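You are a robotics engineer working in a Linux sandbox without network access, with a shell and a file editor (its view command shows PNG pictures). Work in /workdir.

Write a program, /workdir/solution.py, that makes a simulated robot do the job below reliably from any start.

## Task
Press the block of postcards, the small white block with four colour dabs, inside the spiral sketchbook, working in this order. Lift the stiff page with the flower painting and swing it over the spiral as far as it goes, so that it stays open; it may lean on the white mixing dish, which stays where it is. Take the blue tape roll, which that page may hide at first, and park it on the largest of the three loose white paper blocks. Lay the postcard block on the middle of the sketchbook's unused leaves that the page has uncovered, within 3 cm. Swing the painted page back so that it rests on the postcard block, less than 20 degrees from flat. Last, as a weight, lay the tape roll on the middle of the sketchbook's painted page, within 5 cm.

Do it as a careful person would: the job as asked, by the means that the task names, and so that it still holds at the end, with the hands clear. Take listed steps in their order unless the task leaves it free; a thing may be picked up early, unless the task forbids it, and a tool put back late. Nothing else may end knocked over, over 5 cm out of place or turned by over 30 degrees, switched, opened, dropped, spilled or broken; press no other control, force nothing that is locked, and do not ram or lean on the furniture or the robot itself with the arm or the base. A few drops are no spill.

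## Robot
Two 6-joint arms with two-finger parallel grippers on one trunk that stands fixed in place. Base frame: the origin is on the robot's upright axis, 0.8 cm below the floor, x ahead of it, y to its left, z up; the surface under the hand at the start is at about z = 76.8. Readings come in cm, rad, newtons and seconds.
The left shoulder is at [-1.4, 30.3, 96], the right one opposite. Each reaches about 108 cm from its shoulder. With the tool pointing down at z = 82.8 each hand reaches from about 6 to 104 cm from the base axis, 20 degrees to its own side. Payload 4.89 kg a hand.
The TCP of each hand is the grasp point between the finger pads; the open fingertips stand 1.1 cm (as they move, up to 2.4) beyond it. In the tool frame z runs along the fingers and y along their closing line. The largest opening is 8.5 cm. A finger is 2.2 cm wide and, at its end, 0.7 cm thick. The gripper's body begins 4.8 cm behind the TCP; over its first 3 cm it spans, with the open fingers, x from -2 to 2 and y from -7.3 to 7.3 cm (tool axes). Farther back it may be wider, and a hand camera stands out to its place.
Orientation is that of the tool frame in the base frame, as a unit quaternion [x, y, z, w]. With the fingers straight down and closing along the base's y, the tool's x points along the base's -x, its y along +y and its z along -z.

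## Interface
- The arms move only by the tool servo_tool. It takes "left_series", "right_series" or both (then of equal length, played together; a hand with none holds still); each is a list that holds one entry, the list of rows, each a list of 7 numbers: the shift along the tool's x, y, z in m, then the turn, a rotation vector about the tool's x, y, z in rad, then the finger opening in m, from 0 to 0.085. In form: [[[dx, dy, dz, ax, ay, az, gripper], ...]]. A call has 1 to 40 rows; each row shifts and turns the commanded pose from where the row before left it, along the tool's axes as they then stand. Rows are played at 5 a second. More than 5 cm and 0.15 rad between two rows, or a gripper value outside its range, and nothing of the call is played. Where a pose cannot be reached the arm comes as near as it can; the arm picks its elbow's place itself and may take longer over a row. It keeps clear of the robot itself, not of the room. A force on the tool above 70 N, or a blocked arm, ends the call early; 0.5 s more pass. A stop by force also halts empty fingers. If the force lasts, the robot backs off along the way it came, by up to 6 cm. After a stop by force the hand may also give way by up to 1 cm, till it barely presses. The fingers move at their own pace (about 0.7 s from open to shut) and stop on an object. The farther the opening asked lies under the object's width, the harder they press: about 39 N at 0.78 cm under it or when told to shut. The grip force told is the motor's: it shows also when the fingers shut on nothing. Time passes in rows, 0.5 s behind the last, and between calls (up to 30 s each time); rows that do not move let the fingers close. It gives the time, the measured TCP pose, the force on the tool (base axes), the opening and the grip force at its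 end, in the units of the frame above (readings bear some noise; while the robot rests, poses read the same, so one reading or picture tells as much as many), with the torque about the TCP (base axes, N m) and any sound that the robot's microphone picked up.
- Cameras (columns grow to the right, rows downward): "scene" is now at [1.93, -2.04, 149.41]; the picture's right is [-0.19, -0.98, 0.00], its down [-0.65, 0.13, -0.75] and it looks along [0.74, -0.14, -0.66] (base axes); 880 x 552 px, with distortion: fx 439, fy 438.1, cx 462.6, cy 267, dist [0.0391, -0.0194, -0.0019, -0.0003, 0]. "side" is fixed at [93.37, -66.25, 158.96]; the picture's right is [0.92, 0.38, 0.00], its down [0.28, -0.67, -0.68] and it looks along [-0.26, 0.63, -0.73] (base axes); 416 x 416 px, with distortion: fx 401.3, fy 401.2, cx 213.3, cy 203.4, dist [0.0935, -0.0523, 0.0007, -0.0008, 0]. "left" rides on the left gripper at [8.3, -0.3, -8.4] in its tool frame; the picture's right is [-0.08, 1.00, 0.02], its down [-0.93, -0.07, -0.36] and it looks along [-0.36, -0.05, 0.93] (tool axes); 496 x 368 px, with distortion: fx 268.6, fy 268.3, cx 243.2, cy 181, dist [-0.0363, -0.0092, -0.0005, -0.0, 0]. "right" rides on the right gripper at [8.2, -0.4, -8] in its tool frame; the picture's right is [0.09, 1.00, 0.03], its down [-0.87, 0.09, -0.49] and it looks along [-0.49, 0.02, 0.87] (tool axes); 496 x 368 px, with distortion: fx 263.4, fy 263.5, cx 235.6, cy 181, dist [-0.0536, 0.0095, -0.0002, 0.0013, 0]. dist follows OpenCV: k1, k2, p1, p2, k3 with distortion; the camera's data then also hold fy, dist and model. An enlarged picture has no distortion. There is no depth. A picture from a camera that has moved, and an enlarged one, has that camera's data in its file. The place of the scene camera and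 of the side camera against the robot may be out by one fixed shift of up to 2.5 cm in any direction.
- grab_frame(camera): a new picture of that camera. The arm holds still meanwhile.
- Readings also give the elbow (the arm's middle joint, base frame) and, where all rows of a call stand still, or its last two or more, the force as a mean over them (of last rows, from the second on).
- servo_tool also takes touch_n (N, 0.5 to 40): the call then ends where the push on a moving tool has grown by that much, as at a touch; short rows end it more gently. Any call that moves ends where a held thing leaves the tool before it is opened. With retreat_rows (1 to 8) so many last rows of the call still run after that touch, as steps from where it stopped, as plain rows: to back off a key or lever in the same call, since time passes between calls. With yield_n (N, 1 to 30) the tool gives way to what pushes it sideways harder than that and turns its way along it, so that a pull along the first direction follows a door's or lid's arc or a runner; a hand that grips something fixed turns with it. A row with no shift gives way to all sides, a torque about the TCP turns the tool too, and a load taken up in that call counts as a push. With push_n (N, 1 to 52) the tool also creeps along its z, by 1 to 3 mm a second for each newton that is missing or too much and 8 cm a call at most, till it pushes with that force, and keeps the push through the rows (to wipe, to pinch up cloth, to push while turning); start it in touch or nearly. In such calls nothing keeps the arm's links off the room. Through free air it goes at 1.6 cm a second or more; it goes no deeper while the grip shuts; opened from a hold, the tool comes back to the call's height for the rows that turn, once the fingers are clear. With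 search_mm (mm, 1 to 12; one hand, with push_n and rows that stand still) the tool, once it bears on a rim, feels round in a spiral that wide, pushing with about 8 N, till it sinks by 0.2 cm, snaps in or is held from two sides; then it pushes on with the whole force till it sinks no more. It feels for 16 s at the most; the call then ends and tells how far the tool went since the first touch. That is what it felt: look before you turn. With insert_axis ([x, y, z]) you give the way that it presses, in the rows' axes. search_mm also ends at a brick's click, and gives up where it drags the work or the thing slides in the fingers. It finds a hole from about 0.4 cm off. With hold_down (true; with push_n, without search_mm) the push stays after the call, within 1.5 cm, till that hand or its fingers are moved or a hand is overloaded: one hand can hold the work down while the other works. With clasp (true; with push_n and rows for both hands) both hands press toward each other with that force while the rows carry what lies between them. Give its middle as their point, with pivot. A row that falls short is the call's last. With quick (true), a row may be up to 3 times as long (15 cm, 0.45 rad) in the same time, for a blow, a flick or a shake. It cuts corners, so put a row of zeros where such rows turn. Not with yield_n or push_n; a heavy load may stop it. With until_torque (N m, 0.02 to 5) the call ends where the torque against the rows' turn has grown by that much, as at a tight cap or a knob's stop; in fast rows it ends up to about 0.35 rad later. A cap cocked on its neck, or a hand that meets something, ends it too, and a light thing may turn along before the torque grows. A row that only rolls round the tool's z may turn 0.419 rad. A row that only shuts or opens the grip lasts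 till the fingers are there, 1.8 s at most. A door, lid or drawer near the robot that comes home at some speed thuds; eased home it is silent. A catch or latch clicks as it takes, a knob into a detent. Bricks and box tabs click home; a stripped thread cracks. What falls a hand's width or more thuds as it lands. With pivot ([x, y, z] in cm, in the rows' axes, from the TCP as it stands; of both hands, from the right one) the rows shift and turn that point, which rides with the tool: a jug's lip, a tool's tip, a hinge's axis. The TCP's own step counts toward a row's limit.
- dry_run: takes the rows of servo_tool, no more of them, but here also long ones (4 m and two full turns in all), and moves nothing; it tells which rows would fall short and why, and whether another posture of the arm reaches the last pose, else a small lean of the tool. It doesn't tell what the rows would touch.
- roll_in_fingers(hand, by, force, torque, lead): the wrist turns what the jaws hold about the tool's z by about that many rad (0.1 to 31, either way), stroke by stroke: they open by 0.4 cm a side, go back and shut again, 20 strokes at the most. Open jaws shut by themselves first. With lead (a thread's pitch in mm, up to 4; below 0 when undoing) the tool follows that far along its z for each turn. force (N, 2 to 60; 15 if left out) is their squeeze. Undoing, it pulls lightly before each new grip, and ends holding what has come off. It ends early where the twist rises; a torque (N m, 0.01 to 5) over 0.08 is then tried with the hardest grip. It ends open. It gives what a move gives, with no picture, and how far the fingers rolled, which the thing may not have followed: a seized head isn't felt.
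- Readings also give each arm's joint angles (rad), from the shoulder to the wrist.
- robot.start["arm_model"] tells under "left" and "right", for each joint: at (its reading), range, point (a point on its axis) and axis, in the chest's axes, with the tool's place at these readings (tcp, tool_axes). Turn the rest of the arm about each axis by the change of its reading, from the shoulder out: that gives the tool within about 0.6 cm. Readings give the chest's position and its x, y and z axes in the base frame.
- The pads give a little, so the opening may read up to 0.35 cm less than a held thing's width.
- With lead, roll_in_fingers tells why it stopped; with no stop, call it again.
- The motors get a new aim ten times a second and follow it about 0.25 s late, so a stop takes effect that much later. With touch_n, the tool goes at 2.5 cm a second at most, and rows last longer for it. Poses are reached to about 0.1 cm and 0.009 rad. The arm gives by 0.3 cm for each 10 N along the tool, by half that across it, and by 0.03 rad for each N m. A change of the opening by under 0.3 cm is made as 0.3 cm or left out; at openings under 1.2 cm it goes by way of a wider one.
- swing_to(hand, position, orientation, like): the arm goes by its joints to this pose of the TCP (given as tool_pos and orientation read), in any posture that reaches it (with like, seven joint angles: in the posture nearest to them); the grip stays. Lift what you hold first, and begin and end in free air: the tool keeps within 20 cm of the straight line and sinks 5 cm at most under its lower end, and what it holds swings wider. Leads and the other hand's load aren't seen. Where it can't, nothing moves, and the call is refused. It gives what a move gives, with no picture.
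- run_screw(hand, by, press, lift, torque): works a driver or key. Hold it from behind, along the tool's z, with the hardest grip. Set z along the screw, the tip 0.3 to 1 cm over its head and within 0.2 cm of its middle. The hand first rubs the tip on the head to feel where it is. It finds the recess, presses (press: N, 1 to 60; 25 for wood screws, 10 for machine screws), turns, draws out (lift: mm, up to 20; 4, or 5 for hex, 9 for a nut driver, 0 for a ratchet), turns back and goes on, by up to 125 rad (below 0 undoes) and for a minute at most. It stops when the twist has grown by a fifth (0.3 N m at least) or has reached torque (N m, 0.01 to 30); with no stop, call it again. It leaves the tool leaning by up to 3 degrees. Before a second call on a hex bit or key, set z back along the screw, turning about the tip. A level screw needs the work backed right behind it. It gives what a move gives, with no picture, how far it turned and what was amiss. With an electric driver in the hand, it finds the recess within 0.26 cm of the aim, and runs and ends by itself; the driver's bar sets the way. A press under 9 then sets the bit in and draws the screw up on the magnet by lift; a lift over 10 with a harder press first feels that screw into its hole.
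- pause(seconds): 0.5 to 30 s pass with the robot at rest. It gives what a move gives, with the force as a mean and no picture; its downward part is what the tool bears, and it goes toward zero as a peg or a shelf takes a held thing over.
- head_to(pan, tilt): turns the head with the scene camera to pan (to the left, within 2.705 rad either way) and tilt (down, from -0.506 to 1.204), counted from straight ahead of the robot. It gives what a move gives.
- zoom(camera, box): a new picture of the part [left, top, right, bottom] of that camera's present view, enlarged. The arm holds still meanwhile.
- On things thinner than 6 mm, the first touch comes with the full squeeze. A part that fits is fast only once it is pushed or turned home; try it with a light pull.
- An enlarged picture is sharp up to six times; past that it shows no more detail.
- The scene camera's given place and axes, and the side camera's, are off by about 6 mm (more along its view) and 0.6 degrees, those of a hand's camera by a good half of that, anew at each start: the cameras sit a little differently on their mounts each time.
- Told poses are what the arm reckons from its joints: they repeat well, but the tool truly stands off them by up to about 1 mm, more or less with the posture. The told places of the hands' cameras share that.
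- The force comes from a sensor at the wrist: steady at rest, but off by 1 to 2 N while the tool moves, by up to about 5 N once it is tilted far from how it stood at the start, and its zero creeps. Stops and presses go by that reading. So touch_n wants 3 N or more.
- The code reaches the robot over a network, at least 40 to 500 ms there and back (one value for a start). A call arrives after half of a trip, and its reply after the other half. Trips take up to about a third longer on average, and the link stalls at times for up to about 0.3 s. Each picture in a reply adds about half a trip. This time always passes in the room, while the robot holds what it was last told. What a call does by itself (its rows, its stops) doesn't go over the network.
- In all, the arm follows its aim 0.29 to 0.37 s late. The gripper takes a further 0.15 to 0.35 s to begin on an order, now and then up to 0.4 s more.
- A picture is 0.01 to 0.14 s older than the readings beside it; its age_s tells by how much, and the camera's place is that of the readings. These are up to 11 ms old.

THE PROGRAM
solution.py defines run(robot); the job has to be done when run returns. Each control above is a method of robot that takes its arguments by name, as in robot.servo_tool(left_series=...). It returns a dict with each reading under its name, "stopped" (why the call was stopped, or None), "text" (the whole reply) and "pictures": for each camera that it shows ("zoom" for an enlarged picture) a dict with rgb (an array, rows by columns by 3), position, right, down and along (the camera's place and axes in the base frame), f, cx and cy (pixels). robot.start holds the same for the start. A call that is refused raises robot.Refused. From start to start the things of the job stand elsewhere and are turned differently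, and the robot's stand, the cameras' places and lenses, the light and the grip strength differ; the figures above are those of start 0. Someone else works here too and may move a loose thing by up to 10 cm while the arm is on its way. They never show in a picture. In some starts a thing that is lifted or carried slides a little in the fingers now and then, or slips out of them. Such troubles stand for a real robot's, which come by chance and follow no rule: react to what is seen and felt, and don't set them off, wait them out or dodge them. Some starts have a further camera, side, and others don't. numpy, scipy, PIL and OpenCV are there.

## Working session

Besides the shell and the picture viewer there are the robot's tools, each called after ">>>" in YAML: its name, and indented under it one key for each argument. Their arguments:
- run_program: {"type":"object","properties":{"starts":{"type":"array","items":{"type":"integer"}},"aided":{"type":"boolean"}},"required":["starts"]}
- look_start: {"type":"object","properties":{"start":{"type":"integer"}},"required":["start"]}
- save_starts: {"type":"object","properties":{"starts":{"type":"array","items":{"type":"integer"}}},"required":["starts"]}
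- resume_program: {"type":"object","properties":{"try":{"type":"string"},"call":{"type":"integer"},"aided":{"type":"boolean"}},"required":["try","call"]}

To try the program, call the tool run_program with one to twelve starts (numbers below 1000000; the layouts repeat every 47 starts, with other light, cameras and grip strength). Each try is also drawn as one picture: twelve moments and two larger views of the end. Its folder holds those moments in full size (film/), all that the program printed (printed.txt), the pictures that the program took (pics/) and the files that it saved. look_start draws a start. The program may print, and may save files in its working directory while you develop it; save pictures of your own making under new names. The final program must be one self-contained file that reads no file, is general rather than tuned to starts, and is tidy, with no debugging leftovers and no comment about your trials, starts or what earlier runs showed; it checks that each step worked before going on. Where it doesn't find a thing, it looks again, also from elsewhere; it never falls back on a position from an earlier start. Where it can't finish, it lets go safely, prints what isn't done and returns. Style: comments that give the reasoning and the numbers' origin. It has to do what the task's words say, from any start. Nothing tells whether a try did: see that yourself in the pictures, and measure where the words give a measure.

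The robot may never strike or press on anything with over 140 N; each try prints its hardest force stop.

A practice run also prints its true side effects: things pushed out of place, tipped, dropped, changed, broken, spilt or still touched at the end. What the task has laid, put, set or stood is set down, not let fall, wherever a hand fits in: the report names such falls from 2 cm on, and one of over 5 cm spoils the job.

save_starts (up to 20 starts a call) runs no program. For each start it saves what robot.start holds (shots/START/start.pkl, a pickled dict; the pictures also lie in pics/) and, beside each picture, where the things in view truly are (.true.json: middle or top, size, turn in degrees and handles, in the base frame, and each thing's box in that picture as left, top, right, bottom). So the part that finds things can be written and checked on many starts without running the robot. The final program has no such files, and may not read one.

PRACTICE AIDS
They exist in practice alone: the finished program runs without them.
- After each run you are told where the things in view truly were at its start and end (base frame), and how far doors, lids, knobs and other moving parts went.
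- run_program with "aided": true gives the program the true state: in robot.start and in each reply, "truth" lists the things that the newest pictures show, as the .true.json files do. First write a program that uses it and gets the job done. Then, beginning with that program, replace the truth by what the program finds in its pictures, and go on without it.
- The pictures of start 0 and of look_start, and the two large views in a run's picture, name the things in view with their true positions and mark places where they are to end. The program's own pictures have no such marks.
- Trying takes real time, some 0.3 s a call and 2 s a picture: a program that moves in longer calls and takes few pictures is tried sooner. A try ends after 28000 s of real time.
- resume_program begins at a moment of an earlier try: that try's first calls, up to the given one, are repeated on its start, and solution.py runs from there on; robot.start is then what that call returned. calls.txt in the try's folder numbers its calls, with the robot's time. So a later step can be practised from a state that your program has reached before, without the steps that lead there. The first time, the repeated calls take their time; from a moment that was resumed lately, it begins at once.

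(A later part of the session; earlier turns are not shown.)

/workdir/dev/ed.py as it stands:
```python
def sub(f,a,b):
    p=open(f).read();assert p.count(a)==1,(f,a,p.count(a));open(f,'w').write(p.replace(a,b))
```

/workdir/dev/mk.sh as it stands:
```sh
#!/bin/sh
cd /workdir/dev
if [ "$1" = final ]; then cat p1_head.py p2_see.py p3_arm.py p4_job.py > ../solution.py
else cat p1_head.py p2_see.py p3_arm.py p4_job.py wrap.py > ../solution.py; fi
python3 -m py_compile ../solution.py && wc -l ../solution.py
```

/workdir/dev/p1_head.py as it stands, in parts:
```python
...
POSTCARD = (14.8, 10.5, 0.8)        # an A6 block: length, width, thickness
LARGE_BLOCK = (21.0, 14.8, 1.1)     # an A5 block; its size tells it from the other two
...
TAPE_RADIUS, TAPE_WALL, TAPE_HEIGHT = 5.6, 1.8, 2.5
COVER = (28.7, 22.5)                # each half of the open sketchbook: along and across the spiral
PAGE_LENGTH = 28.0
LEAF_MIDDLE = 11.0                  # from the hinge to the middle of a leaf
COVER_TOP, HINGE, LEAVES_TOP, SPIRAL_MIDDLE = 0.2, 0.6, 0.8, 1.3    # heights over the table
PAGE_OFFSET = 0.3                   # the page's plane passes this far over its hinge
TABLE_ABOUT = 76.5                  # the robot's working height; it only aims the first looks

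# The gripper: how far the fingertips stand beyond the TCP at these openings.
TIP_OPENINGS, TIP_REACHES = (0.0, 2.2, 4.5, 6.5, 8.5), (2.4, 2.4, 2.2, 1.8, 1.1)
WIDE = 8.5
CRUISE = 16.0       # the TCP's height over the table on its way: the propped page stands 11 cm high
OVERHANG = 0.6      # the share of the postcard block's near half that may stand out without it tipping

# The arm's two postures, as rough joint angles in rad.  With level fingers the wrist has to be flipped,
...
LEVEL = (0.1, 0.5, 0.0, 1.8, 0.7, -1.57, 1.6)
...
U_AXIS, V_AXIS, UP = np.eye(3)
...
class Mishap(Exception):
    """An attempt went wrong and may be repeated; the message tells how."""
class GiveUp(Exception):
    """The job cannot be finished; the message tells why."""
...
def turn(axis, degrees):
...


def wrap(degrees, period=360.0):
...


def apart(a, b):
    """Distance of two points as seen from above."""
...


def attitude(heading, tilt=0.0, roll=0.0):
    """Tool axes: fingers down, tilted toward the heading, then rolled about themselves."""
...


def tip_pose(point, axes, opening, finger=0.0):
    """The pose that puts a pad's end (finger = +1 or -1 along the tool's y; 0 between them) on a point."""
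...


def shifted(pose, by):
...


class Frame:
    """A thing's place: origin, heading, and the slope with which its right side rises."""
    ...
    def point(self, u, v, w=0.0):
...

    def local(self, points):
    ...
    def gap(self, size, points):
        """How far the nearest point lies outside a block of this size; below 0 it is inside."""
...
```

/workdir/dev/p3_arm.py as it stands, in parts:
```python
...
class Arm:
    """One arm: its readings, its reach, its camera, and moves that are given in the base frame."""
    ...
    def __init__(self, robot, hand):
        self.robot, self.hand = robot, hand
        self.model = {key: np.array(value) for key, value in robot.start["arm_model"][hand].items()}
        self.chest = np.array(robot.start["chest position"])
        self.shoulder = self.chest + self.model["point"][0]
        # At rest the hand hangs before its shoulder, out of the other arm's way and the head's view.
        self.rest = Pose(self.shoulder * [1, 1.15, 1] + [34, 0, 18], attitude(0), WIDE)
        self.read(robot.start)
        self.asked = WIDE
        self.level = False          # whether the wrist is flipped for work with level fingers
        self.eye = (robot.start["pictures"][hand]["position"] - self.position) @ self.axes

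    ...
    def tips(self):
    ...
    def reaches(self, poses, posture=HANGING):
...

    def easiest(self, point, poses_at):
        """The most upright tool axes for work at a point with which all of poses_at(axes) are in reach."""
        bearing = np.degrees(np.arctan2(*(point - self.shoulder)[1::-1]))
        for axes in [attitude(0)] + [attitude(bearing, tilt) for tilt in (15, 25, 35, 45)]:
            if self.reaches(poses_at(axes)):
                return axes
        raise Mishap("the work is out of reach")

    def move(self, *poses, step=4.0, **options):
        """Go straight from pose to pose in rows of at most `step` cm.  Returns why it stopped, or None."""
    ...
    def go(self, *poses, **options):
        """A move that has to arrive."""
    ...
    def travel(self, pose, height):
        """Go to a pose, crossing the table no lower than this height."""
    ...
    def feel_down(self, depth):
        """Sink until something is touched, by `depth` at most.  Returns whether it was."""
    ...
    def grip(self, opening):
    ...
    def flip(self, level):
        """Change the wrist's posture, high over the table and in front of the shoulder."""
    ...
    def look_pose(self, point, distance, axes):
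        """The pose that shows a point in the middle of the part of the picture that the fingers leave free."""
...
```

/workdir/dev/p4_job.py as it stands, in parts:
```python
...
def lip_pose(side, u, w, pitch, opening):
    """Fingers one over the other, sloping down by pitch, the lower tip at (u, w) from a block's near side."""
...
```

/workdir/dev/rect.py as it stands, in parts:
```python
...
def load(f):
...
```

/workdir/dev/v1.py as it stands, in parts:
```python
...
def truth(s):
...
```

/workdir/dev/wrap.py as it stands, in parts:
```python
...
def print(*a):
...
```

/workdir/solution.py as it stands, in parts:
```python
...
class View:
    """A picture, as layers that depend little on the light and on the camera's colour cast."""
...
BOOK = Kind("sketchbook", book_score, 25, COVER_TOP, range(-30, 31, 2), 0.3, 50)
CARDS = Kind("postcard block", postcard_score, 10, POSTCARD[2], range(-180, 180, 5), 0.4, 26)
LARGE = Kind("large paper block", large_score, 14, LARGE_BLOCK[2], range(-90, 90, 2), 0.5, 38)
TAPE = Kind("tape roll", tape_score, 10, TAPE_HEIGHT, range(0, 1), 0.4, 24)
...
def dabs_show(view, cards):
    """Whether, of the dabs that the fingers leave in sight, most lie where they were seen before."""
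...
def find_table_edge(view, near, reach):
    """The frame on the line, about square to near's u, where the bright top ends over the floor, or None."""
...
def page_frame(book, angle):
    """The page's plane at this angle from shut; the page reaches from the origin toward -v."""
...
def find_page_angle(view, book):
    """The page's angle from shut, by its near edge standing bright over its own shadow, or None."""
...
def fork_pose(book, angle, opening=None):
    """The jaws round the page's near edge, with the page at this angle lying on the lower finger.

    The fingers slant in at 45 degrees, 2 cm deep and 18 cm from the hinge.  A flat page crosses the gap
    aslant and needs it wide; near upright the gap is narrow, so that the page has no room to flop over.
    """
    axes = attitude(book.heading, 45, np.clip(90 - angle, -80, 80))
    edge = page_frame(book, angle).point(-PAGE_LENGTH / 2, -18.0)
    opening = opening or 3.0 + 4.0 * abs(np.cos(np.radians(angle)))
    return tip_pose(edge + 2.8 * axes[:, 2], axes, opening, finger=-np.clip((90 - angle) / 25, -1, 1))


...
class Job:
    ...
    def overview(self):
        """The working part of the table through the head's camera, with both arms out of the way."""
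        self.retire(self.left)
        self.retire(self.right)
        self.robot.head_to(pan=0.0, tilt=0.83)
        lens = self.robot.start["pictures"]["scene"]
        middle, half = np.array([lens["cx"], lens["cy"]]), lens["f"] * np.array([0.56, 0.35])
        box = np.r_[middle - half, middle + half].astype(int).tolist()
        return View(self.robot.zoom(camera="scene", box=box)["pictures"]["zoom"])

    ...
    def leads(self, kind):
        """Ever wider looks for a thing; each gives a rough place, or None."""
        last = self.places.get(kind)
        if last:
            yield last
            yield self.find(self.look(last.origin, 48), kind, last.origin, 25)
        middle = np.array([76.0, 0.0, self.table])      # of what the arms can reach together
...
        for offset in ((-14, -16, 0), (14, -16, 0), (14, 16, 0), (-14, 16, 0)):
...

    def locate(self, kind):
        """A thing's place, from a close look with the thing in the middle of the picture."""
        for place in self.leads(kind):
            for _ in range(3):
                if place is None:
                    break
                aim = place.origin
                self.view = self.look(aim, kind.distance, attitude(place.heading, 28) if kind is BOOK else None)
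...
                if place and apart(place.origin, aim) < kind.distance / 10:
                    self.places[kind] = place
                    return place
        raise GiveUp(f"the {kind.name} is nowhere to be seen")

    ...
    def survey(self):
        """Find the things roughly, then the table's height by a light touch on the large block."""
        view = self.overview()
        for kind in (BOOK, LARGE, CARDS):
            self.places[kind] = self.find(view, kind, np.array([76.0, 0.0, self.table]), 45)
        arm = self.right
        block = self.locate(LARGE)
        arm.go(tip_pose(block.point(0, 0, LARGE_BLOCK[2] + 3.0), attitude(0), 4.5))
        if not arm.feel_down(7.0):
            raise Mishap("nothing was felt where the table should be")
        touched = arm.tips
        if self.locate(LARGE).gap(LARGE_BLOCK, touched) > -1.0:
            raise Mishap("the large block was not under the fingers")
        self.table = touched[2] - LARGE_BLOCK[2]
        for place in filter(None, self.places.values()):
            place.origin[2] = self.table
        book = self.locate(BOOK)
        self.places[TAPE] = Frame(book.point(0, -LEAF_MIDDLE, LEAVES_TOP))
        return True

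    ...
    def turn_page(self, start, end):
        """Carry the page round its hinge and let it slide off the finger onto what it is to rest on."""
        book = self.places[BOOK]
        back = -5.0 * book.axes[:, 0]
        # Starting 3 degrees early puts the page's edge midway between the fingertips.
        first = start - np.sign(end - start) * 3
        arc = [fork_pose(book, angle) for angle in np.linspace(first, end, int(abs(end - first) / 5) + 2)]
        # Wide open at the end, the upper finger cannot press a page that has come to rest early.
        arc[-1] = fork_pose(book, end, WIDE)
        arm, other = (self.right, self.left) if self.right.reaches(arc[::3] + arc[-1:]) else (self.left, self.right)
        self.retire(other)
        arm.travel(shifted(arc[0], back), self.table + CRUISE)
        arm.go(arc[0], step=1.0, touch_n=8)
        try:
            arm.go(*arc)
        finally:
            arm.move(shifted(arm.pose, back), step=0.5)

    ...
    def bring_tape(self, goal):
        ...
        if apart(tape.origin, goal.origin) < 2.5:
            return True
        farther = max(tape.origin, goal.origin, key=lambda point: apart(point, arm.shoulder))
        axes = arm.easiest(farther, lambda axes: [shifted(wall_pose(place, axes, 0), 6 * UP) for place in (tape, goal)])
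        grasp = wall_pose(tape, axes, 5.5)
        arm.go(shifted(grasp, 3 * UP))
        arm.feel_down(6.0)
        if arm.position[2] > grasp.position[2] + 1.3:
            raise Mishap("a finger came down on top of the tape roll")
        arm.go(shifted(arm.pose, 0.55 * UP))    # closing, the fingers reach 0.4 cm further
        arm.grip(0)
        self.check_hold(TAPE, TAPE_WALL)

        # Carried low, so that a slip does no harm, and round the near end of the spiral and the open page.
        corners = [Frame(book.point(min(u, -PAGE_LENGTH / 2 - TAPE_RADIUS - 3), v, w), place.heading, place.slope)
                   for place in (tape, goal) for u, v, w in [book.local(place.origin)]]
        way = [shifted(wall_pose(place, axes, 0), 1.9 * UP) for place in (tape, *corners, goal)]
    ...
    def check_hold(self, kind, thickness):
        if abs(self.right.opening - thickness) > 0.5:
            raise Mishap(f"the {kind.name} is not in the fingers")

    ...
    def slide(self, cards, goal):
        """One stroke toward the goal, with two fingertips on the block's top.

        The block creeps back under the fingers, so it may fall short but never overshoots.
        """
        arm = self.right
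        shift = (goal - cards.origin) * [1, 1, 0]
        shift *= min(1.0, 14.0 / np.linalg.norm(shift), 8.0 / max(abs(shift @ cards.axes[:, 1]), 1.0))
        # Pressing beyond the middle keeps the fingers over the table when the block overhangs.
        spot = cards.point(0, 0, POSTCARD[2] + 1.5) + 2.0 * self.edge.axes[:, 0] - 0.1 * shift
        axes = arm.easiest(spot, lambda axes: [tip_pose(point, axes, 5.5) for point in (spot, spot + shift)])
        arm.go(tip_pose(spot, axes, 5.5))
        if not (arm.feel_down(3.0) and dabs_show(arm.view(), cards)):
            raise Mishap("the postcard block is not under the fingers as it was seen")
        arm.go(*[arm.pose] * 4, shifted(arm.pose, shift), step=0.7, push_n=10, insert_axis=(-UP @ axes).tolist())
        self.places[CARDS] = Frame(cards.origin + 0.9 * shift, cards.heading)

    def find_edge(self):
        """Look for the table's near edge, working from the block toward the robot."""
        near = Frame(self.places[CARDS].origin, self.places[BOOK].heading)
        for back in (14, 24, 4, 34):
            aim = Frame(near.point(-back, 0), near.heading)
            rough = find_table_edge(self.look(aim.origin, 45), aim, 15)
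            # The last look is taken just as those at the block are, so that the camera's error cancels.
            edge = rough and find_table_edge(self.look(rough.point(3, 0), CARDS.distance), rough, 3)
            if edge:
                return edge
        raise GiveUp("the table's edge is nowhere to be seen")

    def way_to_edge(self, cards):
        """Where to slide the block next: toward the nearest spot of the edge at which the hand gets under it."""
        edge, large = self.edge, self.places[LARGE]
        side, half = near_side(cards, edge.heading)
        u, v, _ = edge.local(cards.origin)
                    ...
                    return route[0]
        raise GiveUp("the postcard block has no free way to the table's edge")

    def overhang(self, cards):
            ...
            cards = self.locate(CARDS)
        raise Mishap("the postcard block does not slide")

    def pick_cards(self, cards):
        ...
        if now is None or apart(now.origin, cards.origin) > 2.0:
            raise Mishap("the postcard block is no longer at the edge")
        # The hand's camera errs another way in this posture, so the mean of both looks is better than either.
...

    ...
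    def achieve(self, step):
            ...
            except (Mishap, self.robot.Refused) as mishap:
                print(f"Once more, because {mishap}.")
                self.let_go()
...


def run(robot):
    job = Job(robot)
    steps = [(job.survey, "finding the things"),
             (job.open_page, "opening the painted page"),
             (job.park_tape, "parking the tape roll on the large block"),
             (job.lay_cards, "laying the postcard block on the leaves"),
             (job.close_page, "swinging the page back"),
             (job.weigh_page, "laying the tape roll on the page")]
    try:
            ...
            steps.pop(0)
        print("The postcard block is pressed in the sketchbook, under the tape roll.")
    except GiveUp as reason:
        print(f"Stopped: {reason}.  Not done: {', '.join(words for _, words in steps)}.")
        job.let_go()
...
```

>>> run_program:
  starts: [0,13,4]
  aided: true

```text
start 0: the program ran to its end; ended at 138 s after 79 calls; force stops 0; side effects: none; picture: runs/016_start0/film.png
truly, at the start (base frame, cm): painted page middle [93.2, -14.8, 82.9], turned to 28.2 degrees (shut 0.0, open 180.0); masking tape middle [93.0, -15.4, 78.9], turned -91.0 degrees; large paper block middle [62.2, 5.3, 77.4], turned -132.0 degrees; postcard block middle [59.3, -27.2, 77.2], turned -91.0 degrees; sketchbook middle [93.2, -15.9, 77.8], turned -90.0 degrees
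truly, at the end (base frame, cm): painted page middle [93.2, 5.1, 81.3], turned to 158.1 degrees (shut 0.0, open 180.0); masking tape middle [92.9, -16.7, 78.9], turned -65.0 degrees; large paper block middle [62.2, 5.3, 77.4], turned -132.0 degrees; postcard block middle [59.3, -27.2, 77.2], turned -91.0 degrees; sketchbook middle [93.3, -15.9, 77.8], turned -90.0 degrees
truly, parts that move: painted page turns from 0 (shut) to 180 (open) degrees: 28.2 at the start, 28.2 to 158.1 on the way, 158.1 at the end; sketchbook cover turns from 0 (shut) to 180 (open) degrees: 180 at the start, 180 to 180 on the way, 180 at the end
-0.1/0/1.8 -4.4/0/0.0 LOST 3 [ 0.6  0.2 -4.4]
0.1/1/1.9 0.1/1/1.9 0.1/1/1.9 0.1/1/1.9 0.0/0/1.9 0.1/1/1.9 0.1/1/1.9 0.1/1/1.9 0.1/1/1.9 0.1/1/1.9 0.1/0/1.9 0.0/3/1.9 0.1/3/1.9 16 [ 0.1 -0.   0.1]
0.0/1/2.0 0.0/1/2.0 0.0/1/2.0 -0.0/1/2.0 0.0/1/2.0 -0.1/1/2.0 0.0/1/2.0 0.0/1/2.0 -0.0/1/2.0 0.0/1/2.0 -0.0/1/2.0 -0.1/1/2.0 -0.0/1/2.0 16 [ 0.   0.1 -0. ]
-0.0/1/2.0 0.0/1/2.0 0.1/1/2.0 0.0/1/2.0 0.0/1/2.0 0.0/1/2.0 0.0/1/2.0 0.0/1/2.0 0.0/1/2.0 0.0/1/2.0 -0.0/1/2.0 0.0/1/2.0 0.0/1/2.0 16 [0.  0.1 0. ]
-0.0/1/2.0 0.0/1/2.0 -0.0/0/2.0 0.0/0/2.0 -0.0/0/2.0 0.0/0/2.0 0.0/0/2.0 -0.0/0/2.0 0.0/1/2.0 0.0/1/2.0 -0.0/1/2.0 0.0/0/2.0 0.0/0/2.0 15 [ 0.  -0.1  0. ]

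start 13: the program ran to its end; ended at 162 s after 91 calls; force stops 0; side effects: none; picture: runs/016_start13/film.png
truly, at the start (base frame, cm): painted page middle [94.4, -23.1, 82.4], turned to 28.2 degrees (shut 0.0, open 180.0); masking tape middle [94.1, -23.7, 78.4], turned -96.0 degrees; large paper block middle [65.2, -10.5, 76.9], turned -92.0 degrees; postcard block middle [52.9, -26.7, 76.8], turned -96.0 degrees; sketchbook middle [94.3, -24.2, 77.3], turned -95.0 degrees
truly, at the end (base frame, cm): painted page middle [96.2, -3.3, 81.0], turned to 157.6 degrees (shut 0.0, open 180.0); masking tape middle [93.7, -25.0, 78.4], turned -74.0 degrees; large paper block middle [65.2, -10.5, 76.9], turned -92.0 degrees; postcard block middle [52.9, -26.7, 76.8], turned -96.0 degrees; sketchbook middle [94.3, -24.2, 77.3], turned -95.0 degrees
truly, parts that move: painted page turns from 0 (shut) to 180 (open) degrees: 28.2 at the start, 28.2 to 157.6 on the way, 157.6 at the end; sketchbook cover turns from 0 (shut) to 180 (open) degrees: 180 at the start, 180 to 180 on the way, 180 at the end
-0.0/1/1.9 -0.0/1/1.9 -0.1/1/1.9 0.0/1/1.9 0.0/1/1.9 -0.0/1/1.9 0.0/0/1.9 -0.1/0/1.9 -0.0/1/1.9 -0.0/1/1.9 -0.0/1/1.9 -0.1/1/1.9 -0.0/4/1.9 17 [ 0.  0. -0.]
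0.1/0/1.9 0.0/0/1.9 0.1/0/1.9 0.1/0/1.9 -0.0/0/1.9 -0.0/0/1.9 0.0/0/1.9 0.1/1/1.9 0.1/0/1.9 0.1/0/1.9 0.1/0/1.9 0.1/1/1.9 0.1/0/1.9 17 [ 0.1 -0.1  0.1]
0.1/1/1.9 0.1/1/1.9 0.1/1/1.9 0.1/3/1.8 0.0/3/1.8 0.1/3/1.8 0.0/3/1.8 0.1/4/1.8 0.0/3/1.8 0.1/4/1.8 0.0/3/1.8 -0.0/7/1.8 0.0/7/1.8 17 [0.  0.1 0. ]
0.0/0/1.9 -0.1/0/1.9 -0.1/0/1.9 0.0/1/1.9 -0.1/0/1.9 -0.1/1/1.9 0.0/1/1.9 -0.0/0/1.9 -0.1/0/1.9 -0.0/0/1.9 0.0/1/1.9 0.0/1/1.9 -0.0/1/1.9 17 [-0.1 -0.1 -0. ]
-0.0/1/2.0 -0.0/1/2.0 0.0/1/2.0 0.0/1/2.0 -0.0/1/2.0 0.0/1/2.0 -0.0/1/2.0 -0.0/1/2.0 0.0/1/2.0 0.1/1/2.0 0.0/1/2.0 0.0/1/2.0 -0.0/1/2.0 17 [-0.1  0.  -0. ]

start 4: the program ran to its end; ended at 123 s after 74 calls; force stops 0; side effects: none; picture: runs/016_start4/film.png
truly, at the start (base frame, cm): painted page middle [92.7, 3.2, 82.9], turned to 28.2 degrees (shut 0.0, open 180.0); masking tape middle [92.5, 2.6, 78.9], turned -84.0 degrees; large paper block middle [56.9, 27.0, 77.3], turned 122.0 degrees; postcard block middle [56.9, -3.9, 77.2], turned -84.0 degrees; sketchbook middle [92.8, 2.2, 77.7], turned -83.0 degrees
truly, at the end (base frame, cm): painted page middle [90.5, 23.2, 80.7], turned to 161.3 degrees (shut 0.0, open 180.0); masking tape middle [92.4, 1.4, 78.9], turned -73.0 degrees; large paper block middle [56.9, 27.0, 77.3], turned 122.0 degrees; postcard block middle [56.9, -3.9, 77.2], turned -84.0 degrees; sketchbook middle [92.9, 2.1, 77.7], turned -83.0 degrees
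truly, parts that move: painted page turns from 0 (shut) to 180 (open) degrees: 28.2 at the start, 28.2 to 161.3 on the way, 161.3 at the end; sketchbook cover turns from 0 (shut) to 180 (open) degrees: 180 at the start, 180 to 180 on the way, 180 at the end
-0.5/10/1.8 -0.4/10/1.8 -0.5/10/1.8 -0.5/10/1.8 -0.5/10/1.8 -0.5/10/1.8 -0.4/10/1.8 -0.4/10/1.8 -0.5/10/1.8 -0.5/10/1.8 -0.5/10/1.8 -0.5/10/1.8 -0.5/10/1.8 15 [ 0.3  0.2 -0.5]
0.0/1/1.9 0.0/1/1.9 -0.0/1/1.9 0.1/1/1.9 0.0/1/1.9 0.1/1/1.9 0.0/1/1.9 0.1/1/1.9 -0.1/5/1.8 -0.1/5/1.8 -0.0/5/1.8 -0.1/5/1.8 -0.1/5/1.8 15 [ 0.2  0.1 -0.1]
0.0/0/1.9 0.0/0/1.9 -4.4/0/0.0 LOST 4 [ 2.2  0.1 -4.4]
0.0/1/1.9 -0.0/1/1.9 0.0/1/1.9 0.0/1/1.9 -0.0/0/1.9 0.0/1/1.9 0.1/0/1.9 0.0/1/1.9 0.0/1/1.9 0.0/1/1.9 -0.0/1/1.9 0.0/1/1.9 -0.0/1/1.9 16 [ 0.1  0.  -0. ]
0.1/1/2.0 -0.0/1/2.0 0.1/1/2.0 -0.0/1/2.0 -0.0/0/2.0 0.1/1/2.0 -4.5/0/1.7 -4.5/0/0.0 LOST 9 [ 0.4  0.2 -4.5]
```

```bash
cd /workdir/dev; for r in 014_start0 015_start4 015_start13; do grep -m1 " op 0.[78]" ../runs/$r/log.txt | cut -c1-100; done; cat > e11.py <<'E'
np.set_printoptions(precision=1, suppress=True, linewidth=200)
def run(robot):
    a=Arm.__new__(Arm);a.robot=robot;a.hand='right';a.asked=0;T={}
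    rd=a.read
    def read(rep):
        for t in rep.get('truth') or []:T[t['name']]=t
        a.rep=rep
        return rd(rep)
    a.read=read;read(robot.start)
    a.grip(0)
    c=T['postcard block'];zt=c['foot_top_z'][0]
    side=Frame(np.r_[a.tips[:2],zt],c['yaw']+90)
    a.move(lip_pose(side,5,6.1,12,0),step=1)
    rel=lambda:np.array(T['postcard block']['centre'])-a.position
    r0=rel();last=None;t0=a.rep['time_s']
    for k in range(70):
        s=a.move(lip_pose(side,8+6*(k%2),6.1,12,0),step=2.1)
        d=rel()-r0;c=T['postcard block'];now=np.r_[d*4,c['tilt']/1.5,c['yaw']/1.5,a.opening*10]
        if last is None or abs(now-last).max()>1 or s:
            print(round(a.rep['time_s']-t0),d,c['tilt'],c['yaw'],a.opening,'low %.1f'%(c['foot_top_z'][0]-zt),(s or '')[:60]);last=now
        if s:break
    robot.grab_frame(camera='right')
E
cat p1_head.py p2_see.py p3_arm.py p4_job.py e11.py > ../solution.py
```

```text
 69     servo_tool right t 147.9 [42.95, -22.66, 81.2] F [0.0, 0.7, -4.0] op 0.8 {}  
 82     servo_tool right t 164.9 [43.43, -6.58, 81.15] F [0.0, -1.0, -0.7] op 0.8 {}  
 75     servo_tool right t 159.4 [43.75, -25.78, 80.81] F [-3.6, 2.5, 0.6] op 0.8 {}  
```

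>>> resume_program:
  try: "014_start0"
  call: 69
  aided: true

```text
start 0: the program ran to its end; ended at 220 s after 53 calls; force stops 0; side effects: none; picture: runs/017_start0/film.png
truly, at the start (base frame, cm): painted page middle [93.2, -14.8, 82.9], turned to 28.2 degrees (shut 0.0, open 180.0); masking tape middle [93.0, -15.4, 78.9], turned -91.0 degrees; large paper block middle [62.2, 5.3, 77.4], turned -132.0 degrees; postcard block middle [59.3, -27.2, 77.2], turned -91.0 degrees; sketchbook middle [93.2, -15.9, 77.8], turned -90.0 degrees
truly, at the end (base frame, cm): painted page middle [93.1, 5.1, 81.4], turned to 158.0 degrees (shut 0.0, open 180.0); masking tape middle [61.7, 5.0, 79.2], turned -85.0 degrees; large paper block middle [62.2, 5.3, 77.4], turned -132.0 degrees; postcard block middle [67.5, -21.9, 77.2], turned -89.0 degrees; sketchbook middle [93.2, -15.9, 77.8], turned -90.0 degrees; crimson paint pan middle [80.5, -33.2, 77.7], turned -93.0 degrees; ochre yellow paint pan middle [80.3, -37.6, 77.7], turned -93.0 degrees; rose madder paint pan middle [83.2, -33.2, 77.7], turned -93.0 degrees; lemon yellow paint pan middle [83.0, -37.7, 77.7], turned -93.0 degrees; forest green paint pan middle [80.0, -42.1, 77.7], turned -93.0 degrees; carmine paint pan middle [86.0, -33.6, 77.7], turned -93.0 degrees; pine green paint pan middle [82.8, -42.4, 77.7], turned -93.0 degrees; olive green paint pan middle [85.7, -38.1, 77.7], turned -93.0 degrees; white paint pan middle [79.8, -46.6, 77.7], turned -93.0 degrees; vermilion paint pan middle [88.7, -33.5, 77.7], turned -93.0 degrees; black paint pan middle [85.5, -42.6, 77.7], turned -93.0 degrees
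truly, parts that move: painted page turns from 0 (shut) to 180 (open) degrees: 28.2 at the start, 28.2 to 158 on the way, 158 at the end; sketchbook cover turns from 0 (shut) to 180 (open) degrees: 180 at the start, 180 to 180 on the way, 180 at the end
1 [-0.   0.1  0.1] 17 -89.0 0.8 low 2.3 
23 [ 0.4  0.  -0. ] 17 -89.0 0.8 low 2.2 
69 [ 3.8  0.3 -4.2] 0 -89.0 0.0 low 0.0 stopped in row 3 (right hand): the held thing left the tool;
```

>>> resume_program:
  try: "015_start4"
  call: 82
  aided: true

```text
start 4: the program ran to its end; ended at 184 s after 15 calls; force stops 0; side effects: none; picture: runs/018_start4/film.png
truly, at the start (base frame, cm): painted page middle [92.7, 3.2, 82.9], turned to 28.2 degrees (shut 0.0, open 180.0); masking tape middle [92.5, 2.6, 78.9], turned -84.0 degrees; large paper block middle [56.9, 27.0, 77.3], turned 122.0 degrees; postcard block middle [56.9, -3.9, 77.2], turned -84.0 degrees; sketchbook middle [92.8, 2.2, 77.7], turned -83.0 degrees
truly, at the end (base frame, cm): painted page middle [90.5, 23.2, 80.7], turned to 161.3 degrees (shut 0.0, open 180.0); masking tape middle [56.4, 27.1, 79.1], turned -77.0 degrees; large paper block middle [56.9, 27.0, 77.3], turned 122.0 degrees; postcard block middle [61.8, -4.6, 77.2], turned -84.0 degrees; sketchbook middle [93.0, 2.2, 77.7], turned -83.0 degrees; crimson paint pan middle [84.5, -17.7, 77.6], turned -92.0 degrees; ochre yellow paint pan middle [84.4, -22.1, 77.6], turned -91.0 degrees; rose madder paint pan middle [87.2, -17.6, 77.6], turned -92.0 degrees; forest green paint pan middle [84.3, -26.6, 77.6], turned -92.0 degrees; lemon yellow paint pan middle [87.1, -22.1, 77.6], turned -91.0 degrees; carmine paint pan middle [90.0, -17.9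, 77.6], turned -92.0 degrees; pine green paint pan middle [87.0, -26.8, 77.6], turned -91.0 degrees; white paint pan middle [84.1, -31.0, 77.6], turned -91.0 degrees; olive green paint pan middle [89.8, -22.4, 77.6], turned -91.0 degrees; vermilion paint pan middle [92.7, -17.7, 77.6], turned -92.0 degrees; blue grey paint pan middle [86.9, -31.3, 77.6], turned -92.0 degrees
truly, parts that move: painted page turns from 0 (shut) to 180 (open) degrees: 28.2 at the start, 28.2 to 161.3 on the way, 161.3 at the end; sketchbook cover turns from 0 (shut) to 180 (open) degrees: 180 at the start, 180 to 180 on the way, 180 at the end
1 [-0.  -0.   0.1] 17 -85.0 0.8 low 2.4 
15 [ 3.6  0.4 -4.4] 0 -84.0 0.88 low -0.1 
16 [ 3.1  0.2 -4.4] 0 -84.0 0.0 low 0.0 stopped in row 1 (right hand): the held thing left the tool;
```

```bash
cd /workdir/dev; cat > p4_job.py <<'E'

# --------------------------------------------------------------------------------- hands on things

def fork_pose(book, angle, opening=None):
    """The jaws round the page's near edge, with the page at this angle lying on the lower finger.

    The fingers slant in at 45 degrees, 2 cm deep and 18 cm from the hinge.  A flat page crosses the gap
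    aslant and needs it wide; near upright the gap is narrow, so that the page has no room to flop over.
    """
    axes = attitude(book.heading, 45, np.clip(90 - angle, -80, 80))
    edge = page_frame(book, angle).point(-PAGE_LENGTH / 2, -18.0)
    opening = opening or 3.0 + 4.0 * abs(np.cos(np.radians(angle)))
    return tip_pose(edge + 2.8 * axes[:, 2], axes, opening, finger=-np.clip((90 - angle) / 25, -1, 1))


def wall_pose(place, axes, side, opening=0.0):
    """The jaws astride the left (+1) or right (-1) wall of a roll at this place, as deep as they go."""
    axes = place.axes @ turn(UP, -place.heading) @ axes
    corner = 1.1 * abs(axes[2, 0])      # a tilted finger, 2.2 cm wide, hangs this far under its tip's middle
    wall = place.point(0, 0, corner + 0.15) + side * (TAPE_RADIUS - TAPE_WALL / 2) * axes[:, 1]
    return tip_pose(wall, axes, TAPE_WALL)._replace(opening=opening)


def lip_pose(cards, u, w, pitch, opening=0.0):
    """Fingers one over the other, sloping down by pitch, with the lower tip at (u, w) in a block's frame."""
    return tip_pose(cards.point(u, 0, w), attitude(cards.heading, 90 - pitch, -90), opening, finger=1)


def hook_poses(cards, half):
    """Over a block's overhanging end, down in front of it, in under it, and up clear of the table.

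    The first two are steep, which keeps the wrist off the robot's own shoulder.
    """
    return [lip_pose(cards, -half - 1.0, 10.0, 38, 4.5), lip_pose(cards, -half - 2.2, -1.5, 38, 4.5),
            lip_pose(cards, PINCH - 0.4, -1.5, 22, 4.5), lip_pose(cards, PINCH, 2.0, 22, 3.5)]


def squared(cards, heading):
    """A block's frame turned by quarters to about this heading, and half its length that way."""
    quarters = round(wrap(cards.heading - heading) / 90)
    return Frame(cards.origin, wrap(cards.heading - 90 * quarters)), POSTCARD[quarters % 2] / 2


# ----------------------------------------------------------------------------------------- the job

class Job:
    """Each step looks first and returns True if its goal holds.  If not, it acts and is run again."""

    def __init__(self, robot):
        self.robot = robot
        self.left, self.right = Arm(robot, "left"), Arm(robot, "right")
        self.table = TABLE_ABOUT    # the height of the table's top
        self.edge = None            # a frame on its near edge
        self.angle = None           # the page's angle from shut
        self.places = {}            # for each kind of thing, where it was last seen or put
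        self.view = None            # the last close look

    # Looking

    def retire(self, arm):
        arm.flip(level=False)
        if np.linalg.norm(arm.position - arm.rest.position) > 1.0:
            arm.travel(arm.rest, self.table + CRUISE)

    def overview(self):
        """The working part of the table through the head's camera, with both arms out of the way."""
        self.retire(self.left)
        self.retire(self.right)
        self.robot.head_to(pan=0.0, tilt=0.83)
        lens = self.robot.start["pictures"]["scene"]
        middle = np.array(lens["rgb"].shape[1::-1]) / 2
        half = middle * min(0.56 * lens["f"] / middle[0], 0.99)     # 29 degrees to either side
        box = np.r_[middle - half, middle + half].astype(int).tolist()
        return View(self.robot.zoom(camera="scene", box=box)["pictures"]["zoom"])

    def look(self, point, distance, axes=None):
        """A view of a point through the right hand's camera, from further off if the arm is too short."""
        arm = self.right
        self.retire(self.left)
        arm.flip(level=False)
        for span in (distance, distance + 12, distance + 24):
            for tool in ([] if axes is None else [axes]) + arm.attitudes(point):
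                pose = arm.look_pose(point, span, tool)
                if arm.reaches([pose]):
                    arm.travel(pose, self.table + CRUISE)
                    return arm.view()
        raise Mishap("the place to look at is out of reach")

    def ground(self, kind, point):
        """The frame of the surface on which a thing would lie at this point."""
        spot = np.r_[point[:2], self.table]
        if kind in (CARDS, TAPE):
            book = self.places[BOOK]
            u, v, _ = book.local(spot)
            if abs(u) < PAGE_LENGTH / 2 and -COVER[1] < v < 0:
                if self.angle < 90:
                    spot[2] = page_frame(book, self.angle).point(u, v)[2]
                    return Frame(spot, book.heading, self.angle)
                return Frame(spot + LEAVES_TOP * UP)
            if self.places[LARGE].gap(LARGE_BLOCK, spot) < 0:
                return Frame(spot + LARGE_BLOCK[2] * UP)
        return Frame(spot)

    def find(self, view, kind, near, reach):
        # A leaf is as wide as the large block is long, and could pass for it.
        return find(view, kind, near, reach, self.places.get(BOOK) if kind is LARGE else None)

    def leads(self, kind):
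        """Ever wider looks for a thing; each gives a rough place, or None."""
        last = self.places.get(kind)
        if last:
            yield last
            near = self.ground(kind, last.origin).origin
            yield self.find(self.look(near, 48), kind, near, 25)
        middle = np.array([WORK_MIDDLE, 0.0, self.table])
        yield self.find(self.overview(), kind, middle, 45)
        for offset in ((-14, -16, 0), (14, -16, 0), (14, 16, 0), (-14, 16, 0)):
            yield self.find(self.look(middle + offset, 55), kind, middle + offset, 30)

    def locate(self, kind):
        """A thing's place, from a close look with the thing in the middle of the picture."""
        for number, place in enumerate(self.leads(kind)):
            for _ in range(3):
                if place is None:
                    break
                aim = self.ground(kind, place.origin).origin
                # Seen aslant, the page shows its edge, and a block whose rim is faint shows its dark sides.
                slant = attitude(place.heading, 28) if kind is BOOK else attitude(0, 15) if number % 2 else None
                self.view = self.look(aim, kind.distance, slant)
                place = self.find(self.view, kind, aim, 13)
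                if place and apart(place.origin, aim) < kind.distance / 10:
                    self.places[kind] = place
                    return place
        raise GiveUp(f"the {kind.name} is nowhere to be seen")

    def see_page(self):
        """Look at the sketchbook for its place and the page's angle."""
        book = self.locate(BOOK)
        angle = find_page_angle(self.view, book)
        if angle is None:
            angle = find_page_angle(self.look(book.origin, 45, attitude(book.heading, 40)), book)
        if angle is None:
            raise Mishap("the page's edge does not show")
        self.angle = angle
        return book

    def survey(self):
        """Find the things roughly, then the table's height by a light touch on the large block."""
        view = self.overview()
        for kind in (BOOK, LARGE, CARDS):
            self.places[kind] = self.find(view, kind, np.array([WORK_MIDDLE, 0.0, self.table]), 45)
        arm = self.right
        block = self.locate(LARGE)
        arm.go(tip_pose(block.point(0, 0, LARGE_BLOCK[2] + 3.0), attitude(0), 4.5))
        if not arm.feel_down(7.0):
            raise Mishap("nothing was felt where the table should be")
        touched = arm.tips
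        if self.locate(LARGE).gap(LARGE_BLOCK, touched) > -1.0:
            raise Mishap("the large block was not under the fingers")
        self.table = touched[2] - LARGE_BLOCK[2]
        return True

    # The page

    def turn_page(self, book, end):
        """Carry the page round its hinge and let it slide off the finger onto what it is to rest on."""
        # Starting 3 degrees early puts the page's edge midway between the fingertips.  Within 10 degrees
        # of flat the lower one would scrape the book.
        start = np.clip(self.angle - 3 * np.sign(end - self.angle), 10, 170)
        arc = [fork_pose(book, angle) for angle in np.linspace(start, end, int(abs(end - start) / 5) + 2)]
        # Wide open at the end, the upper finger cannot press a page that has come to rest early.
        arc[-1] = fork_pose(book, end, WIDE)
        arm, other = (self.right, self.left) if self.right.reaches(arc) else (self.left, self.right)
        back = -5.0 * book.axes[:, 0]
        self.retire(other)
        arm.travel(shifted(arc[0], back), self.table + CRUISE)
        try:
            arm.go(*arc, step=2.0, touch_n=10)
        finally:
            arm.move(shifted(arm.pose, back), step=0.5)

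    def open_page(self):
        book = self.see_page()
        if self.angle > 135:        # so far over, it has sunk onto the dish by its own weight
            self.places[TAPE] = Frame(book.point(0, -LEAF_MIDDLE))      # the first place to look for it
            return True
        self.turn_page(book, 160)
        return False

    def close_page(self):
        book = self.see_page()
        if self.angle < 20:
            return True
        self.turn_page(book, 10)
        return False

    # The tape roll

    def check_hold(self, kind, thickness):
        if abs(self.right.opening - thickness) > 0.55:
            raise Mishap(f"the {kind.name} is not in the fingers")

    def bring_tape(self, goal):
        """Lay the roll on the goal's frame.  Returns True if it lay there already."""
        arm, book = self.right, self.places[BOOK]
        tape = self.ground(TAPE, self.locate(TAPE).origin)
        if apart(tape.origin, goal.origin) < 2.5:
            return True
        # The outer finger has to miss both the spiral on the left and the paint box on the right.
        side = 1 if book.local(tape.origin)[1] < -LEAF_MIDDLE - 2 else -1
        farther = max(tape.origin, goal.origin, key=lambda point: apart(point, arm.shoulder))
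        axes = arm.easiest(farther, lambda tool: [shifted(wall_pose(end, tool, side), 5 * UP) for end in (tape, goal)])

        grasp = wall_pose(tape, axes, side, opening=5.2)
        arm.go(shifted(grasp, 3.0 * UP))
        arm.feel_down(6.0)
        if arm.position[2] > grasp.position[2] + TAPE_HEIGHT / 2:
            raise Mishap("a finger came down on top of the tape roll")
        arm.go(shifted(arm.pose, 0.5 * UP))     # in closing, the fingers reach 0.35 cm further
        arm.grip(0.0)
        self.check_hold(TAPE, TAPE_WALL)

        # The way leads round the near end of the spiral and the open page.  It runs just so high that a
        # roll that slips falls clear of the fingers, and is not swept along against other things.
        front = -PAGE_LENGTH / 2 - TAPE_RADIUS - 3.0
        corners = [Frame(book.point(min(u, front), v)) for u, v, _ in book.local(np.array([tape.origin, goal.origin]))]
        way = [shifted(wall_pose(place, axes, side), max(3.0, self.table + 4.4 - place.origin[2]) * UP)
               for place in (tape, corners[0], Frame(corners[1].origin, goal.heading, goal.slope), goal)]
        try:
            arm.go(way[0], step=1.2)
            arm.go(*way[1:], step=3.0)
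            self.check_hold(TAPE, TAPE_WALL)
        finally:
            self.places[TAPE] = Frame(arm.tips - side * TAPE_RADIUS * arm.axes[:, 1])
        arm.feel_down(6.0)
        arm.grip(4.5)
        arm.go(shifted(arm.pose, 4.0 * UP), step=1.5)
        return False

    def park_tape(self):
        return self.bring_tape(self.ground(TAPE, self.locate(LARGE).origin))

    def weigh_page(self):
        book = self.see_page()
        if self.angle >= 20:
            raise Mishap("the page does not lie flat")
        return self.bring_tape(self.ground(TAPE, book.point(0, -LEAF_MIDDLE)))

    # The postcard block

    def slide(self, cards, goal):
        """One stroke toward the goal, with two fingertips on the block's top.

        The block creeps back under the fingers by up to a third, so it may fall short but never overshoots.
        """
        arm = self.right
        shift = (goal - cards.origin) * [1, 1, 0]
        shift *= min(1.0, 14.0 / np.linalg.norm(shift), 6.0 / max(abs(shift @ cards.axes[:, 1]), 1.0))
        # Pressing beyond the middle keeps the fingers over the table when the block overhangs.
        spot = cards.point(0, 0, POSTCARD[2] + 2.0) + 2.0 * self.edge.axes[:, 0] - 0.1 * shift
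        axes = arm.easiest(spot, lambda tool: [tip_pose(point, tool, 5.0) for point in (spot, spot + shift)])
        arm.go(tip_pose(spot, axes, 5.0))
        # A block that has been moved since the last look could be swept off the table.
        if not (arm.feel_down(3.5) and dabs_show(arm.view(), cards)):
            raise Mishap("the postcard block is not under the fingers as it was seen")
        # The still rows let the push build up first.
        arm.go(*[arm.pose] * 4, shifted(arm.pose, shift), step=0.7, push_n=9, insert_axis=(-UP @ axes).tolist())
        arm.move(shifted(arm.pose, 2.0 * UP), step=0.5)
        self.places[CARDS] = Frame(cards.origin + 0.9 * shift, cards.heading)

    def find_edge(self, cards):
        """Look for the table's near edge, working from the postcard block toward the robot."""
        near = Frame(np.r_[cards.origin[:2], self.table], self.places[BOOK].heading)
        for back in (14, 28, 4, 42):
            aim = Frame(near.point(-back, 0), near.heading)
            rough = find_table_edge(self.look(aim.origin, 45), aim, 15)
            # The close look is taken just as those at the block are, so that the camera's error cancels.
            edge = rough and find_table_edge(self.look(rough.point(INSET, 0), CARDS.distance), rough, 3)
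            if edge:
                return edge
        raise GiveUp("the table's edge is nowhere to be seen")

    def way_to_edge(self, cards):
        """Where to slide the block next: toward the nearest spot of the edge at which the hand gets under it."""
        edge, large = self.edge, self.places[LARGE]
        facing, half = squared(cards, edge.heading)
        u, v, _ = edge.local(cards.origin)
        outline = cards.outline(POSTCARD) - cards.origin
        room = min(1.5, large.gap(LARGE_BLOCK, cards.origin + outline) - 0.1)
        for aside in sorted(range(-24, 25, 2), key=abs):
            spot = edge.point(INSET, v + aside)
            # Less than 4 cm right of the robot's middle, the wrist may meet the trunk.
            if spot[1] > -4.0 or not self.right.reaches(hook_poses(Frame(spot, facing.heading), half), LEVEL):
                continue
            for route in ([spot], [edge.point(u, v + aside), spot]):
                passed = np.vstack([np.linspace(a, b, 15) for a, b in zip([cards.origin] + route, route)])
                if min(large.gap(LARGE_BLOCK, point + outline) for point in passed) > room:
                    return route[0]
        raise GiveUp("the postcard block has no free way to the table's edge")

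    def slide_to_edge(self, cards):
        """Slide the block until its near end stands out over the table's edge.  Returns its place."""
        for _ in range(10):
            goal = self.way_to_edge(cards)
            along, across, _ = np.abs((goal - cards.origin) @ self.edge.axes)
            if along < 0.6 and across < 1.0:
                return cards
            self.slide(cards, goal)
            cards = self.locate(CARDS)
        raise Mishap("the postcard block does not slide")

    def pinch_cards(self, cards):
        """Lift the overhanging end on the lower finger and shut the jaws.  Returns what squared() does."""
        arm = self.right
        facing, half = squared(cards, self.edge.heading)
        arm.flip(level=True)
        arm.go(hook_poses(facing, half)[0])
        now = self.find(arm.view(), CARDS, cards.origin, 6)
        if now is None or apart(now.origin, cards.origin) > 2.5:
            raise Mishap("the postcard block is no longer at the edge")
        # Turned on its side the camera errs another way, so the mean of both looks is better than either.
        facing = Frame((cards.origin + now.origin) / 2, facing.heading)
        _, before, under, raised = hook_poses(facing, half)
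        arm.go(shifted(before, 4.0 * UP))
        arm.go(before, under, raised, step=0.5, touch_n=8)
        arm.grip(0.0)
        self.check_hold(CARDS, POSTCARD[2])
        return facing, half

    def carry_cards(self, facing, half):
        """Carry the pinched block from the edge to the middle of the leaves and lay it down."""
        arm, book = self.right, self.places[BOOK]
        # Shutting the jaws has pushed the block 0.4 cm ahead.
        goal = Frame(book.point(-0.4, -LEAF_MIDDLE), book.heading)
        # It enters the book squarely, between the spiral and the paint box.
        lane = np.clip(book.local(facing.origin)[1], -LEAF_MIDDLE - 4, -LEAF_MIDDLE)
        gate = Frame(book.point(-COVER[0] / 2 - half - 1, lane), book.heading)
        way = [Frame(facing.point(4, 0), facing.heading), gate, goal]
        # With the lower tip 6 cm up, the knuckle and the block's drooping far end both clear the leaves
        # by 1 cm.  The parked roll, where it is in the way, asks for 2.3 cm more.
        passed = np.vstack([np.linspace(a.origin, b.origin, 20) for a, b in zip(way, way[1:])])
        height = 6.0 if min(apart(point, self.places[TAPE].origin) for point in passed) > 12.5 else 8.3
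        try:
            arm.go(lip_pose(way[0], PINCH, height, 12), step=1.0)
            arm.go(*[lip_pose(place, PINCH, height, 12) for place in way[1:]], step=2.5)
            self.check_hold(CARDS, POSTCARD[2])
        finally:
            self.places[CARDS] = Frame(arm.tips - PINCH * goal.axes[:, 0])
        # The far end touches down first.  Then the jaws open, and the lower finger, ever steeper to keep
        # the knuckle up, sinks with the near end and slips out from under it.
        arm.move(lip_pose(goal, PINCH, LEAVES_TOP + 4.0, 20), step=0.5, touch_n=6)
        arm.move(lip_pose(goal, PINCH, LEAVES_TOP + 2.4, 21, 3.0), step=0.5)
        arm.go(*[lip_pose(goal, u, LEAVES_TOP + 1.1, 28, 3.0) for u in (PINCH - 0.4, -half - 2.5)],
               step=0.5, touch_n=10)

    def lay_cards(self):
        book = self.places[BOOK]
        middle = book.point(0, -LEAF_MIDDLE)
        cards = self.locate(CARDS)
        if apart(cards.origin, middle) < 1.8:       # 3 cm are allowed, less the camera's error
            return True
        if self.edge is None:
            self.edge = self.find_edge(cards)
            cards = self.locate(CARDS)
        u, v, _ = book.local(cards.origin)
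        if u > -PAGE_LENGTH / 2 - 3 and abs(v + LEAF_MIDDLE) < 10:
            self.slide(cards, middle)               # its far end is up on the leaves already
            self.see_page()
        else:
            self.carry_cards(*self.pinch_cards(self.slide_to_edge(cards)))
        return False

    # Keeping on

    def let_go(self):
        """Set down whatever is still held, open the fingers, and draw them out from under it."""
        arm = self.right
        if arm.asked == 0.0:
            if arm.opening > 0.3:
                arm.feel_down(max(arm.tips[2] - self.table - 0.5, 0.0))
            arm.grip(4.5)
        if arm.level:
            arm.move(shifted(arm.pose, -5.0 * arm.axes[:, 2] * [1, 1, 0]), step=0.5)

    def achieve(self, step):
        for _ in range(10):
            try:
                if step():
                    return
            except (Mishap, self.robot.Refused) as mishap:
                print(f"Once more, because {mishap}.")
                self.let_go()
        raise GiveUp("ten attempts did not do it")


def run(robot):
    job = Job(robot)
    steps = [(job.survey, "finding the things"),
             (job.open_page, "opening the painted page"),
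             (job.park_tape, "parking the tape roll on the large block"),
             (job.lay_cards, "laying the postcard block on the leaves"),
             (job.close_page, "swinging the page back"),
             (job.weigh_page, "laying the tape roll on the page")]
    try:
        while steps:
            job.achieve(steps[0][0])
            steps.pop(0)
        print("The postcard block is pressed in the sketchbook, under the tape roll.")
    except GiveUp as reason:
        print(f"Stopped: {reason}.  Not done: {', '.join(words for _, words in steps)}.")
        job.let_go()
    job.retire(job.right)
    job.retire(job.left)
E
python3 - <<'E'
from ed import sub
sub('p1_head.py','''OVERHANG = 0.6      # the share of the postcard block's near half that may stand out without it tipping
''','''INSET = 2.9         # at the table's edge the postcard block's middle stays this far in, safe from tipping
PINCH = -4.2        # the lower fingertip's place along that block, from its middle: 1.3 cm off the table
''')
sub('p1_head.py','''it only aims the first looks
''','''it only aims the first looks
WORK_MIDDLE = 76.0                  # how far ahead the middle of the table's reachable part lies
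''')
sub('p3_arm.py','''    def easiest(self, point, poses_at):
        """The most upright tool axes for work at a point with which all of poses_at(axes) are in reach."""
        bearing = np.degrees(np.arctan2(*(point - self.shoulder)[1::-1]))
        for axes in [attitude(0)] + [attitude(bearing, tilt) for tilt in (15, 25, 35, 45)]:
''','''    def attitudes(self, point):
        """Tool axes for work at a point, from straight down to tilted outward, which reaches further."""
        x, y, _ = point - self.shoulder
        return [attitude(0)] + [attitude(np.degrees(np.arctan2(y, x)), tilt) for tilt in (15, 25, 35, 45)]

    def easiest(self, point, poses_at):
        """The first of those tool axes with which all of poses_at(axes) are in reach."""
        for axes in self.attitudes(point):
''')
E
./mk.sh
cat > t7.py <<'E'
import pickle,time
exec(open('../solution.py').read().split('# ---- development')[0])
from v1 import truth
class R: pass
for s in (1,9,16,21,22,33,39,40,41,26,4):
    r=R();r.start=pickle.load(open(f'../shots/{s}/start.pkl','rb'));T=truth(s)
    j=Job(r);c=np.r_[T['masking tape']['centre'][:2],T['masking tape']['foot_top_z'][0]];o=[]
    for a in(j.right,j.left):
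      for d in((0,0),(4,0),(6,0),(8,0),(10,0),(7,3),(9.5,3)):
        f=Frame(c+[*d,0])
        try:o.append(round(np.degrees(np.arccos(-a.easiest(f.origin,lambda ax:[shifted(wall_pose(f,ax,-1),5*UP)])[2,2]))))
        except Mishap:o.append(None)
      o.append('|')
    print(s,c,o)
E
python3 t7.py; grep -h -m1 -B3 -A1 "masking tape moved" ../runs/015_start10/log.txt | cut -c1-150
```

```text
954 ../solution.py
1 [96.3 -3.5 76.8] [25, 35, 35, 45, 45, 45, None, '|', 25, 35, 45, None, None, 45, None, '|']
9 [98.3 -8.4 77.3] [25, 35, 35, 45, None, 45, None, '|', 45, None, None, None, None, None, None, '|']
16 [97.7 -4.2 76. ] [25, 35, 35, 45, None, 45, None, '|', 35, 45, None, None, None, None, None, '|']
21 [96.6 -8.2 77.5] [15, 25, 35, 35, 45, 35, 45, '|', 35, 45, None, None, None, None, None, '|']
22 [ 98.  -11.9  75.8] [15, 25, 35, 35, 45, 35, 45, '|', 45, None, None, None, None, None, None, '|']
33 [98.6 -2.9 77.4] [25, 35, 45, None, None, None, None, '|', 35, 45, None, None, None, None, None, '|']
39 [99.  -1.3 77. ] [25, 45, 45, None, None, None, None, '|', 35, 45, None, None, None, None, None, '|']
40 [98.9 -3.1 76.8] [25, 35, 45, None, None, None, None, '|', 35, 45, None, None, None, None, None, '|']
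41 [ 98.  -17.9  77.5] [15, 25, 25, 35, 35, 35, 35, '|', None, None, None, None, None, None, None, '|']
26 [ 97.  -21.4  77.3] [15, 15, 25, 25, 35, 25, 35, '|', None, None, None, None, None, None, None, '|']
4 [92.5  2.6 77.6] [15, 25, 35, 35, 45, 35, 45, '|', 15, 25, 25, 35, 35, 25, 35, '|']
 23     servo_tool right t 59.0 [88.69, -6.32, 91.64] F [0.3, 0.0, 0.0] op 8.51 {}  
 24 FIND tape roll reach 13 score 0.69 [90.8 -4.  77.1] err [-0.3 -0.2] -0.0
 25     servo_tool right t 60.5 [92.16, -8.55, 82.99] F [-0.2, -0.3, 0.9] op 5.52 {}  
 25        masking tape moved [ 5.8 -2.7  0. ] to [96.9, -6.5, 78.3] {'yaw': -86.0, 'tilt': 0, 'foot_top_z': [77.1, 79.6]}
 26     servo_tool right t 62.8 [92.11, -8.57, 81.55] F [-0.1, 0.9, 0.4] op 5.52 {'touch_n': 4} in row 8 (right hand): the force on the tool changed b
```

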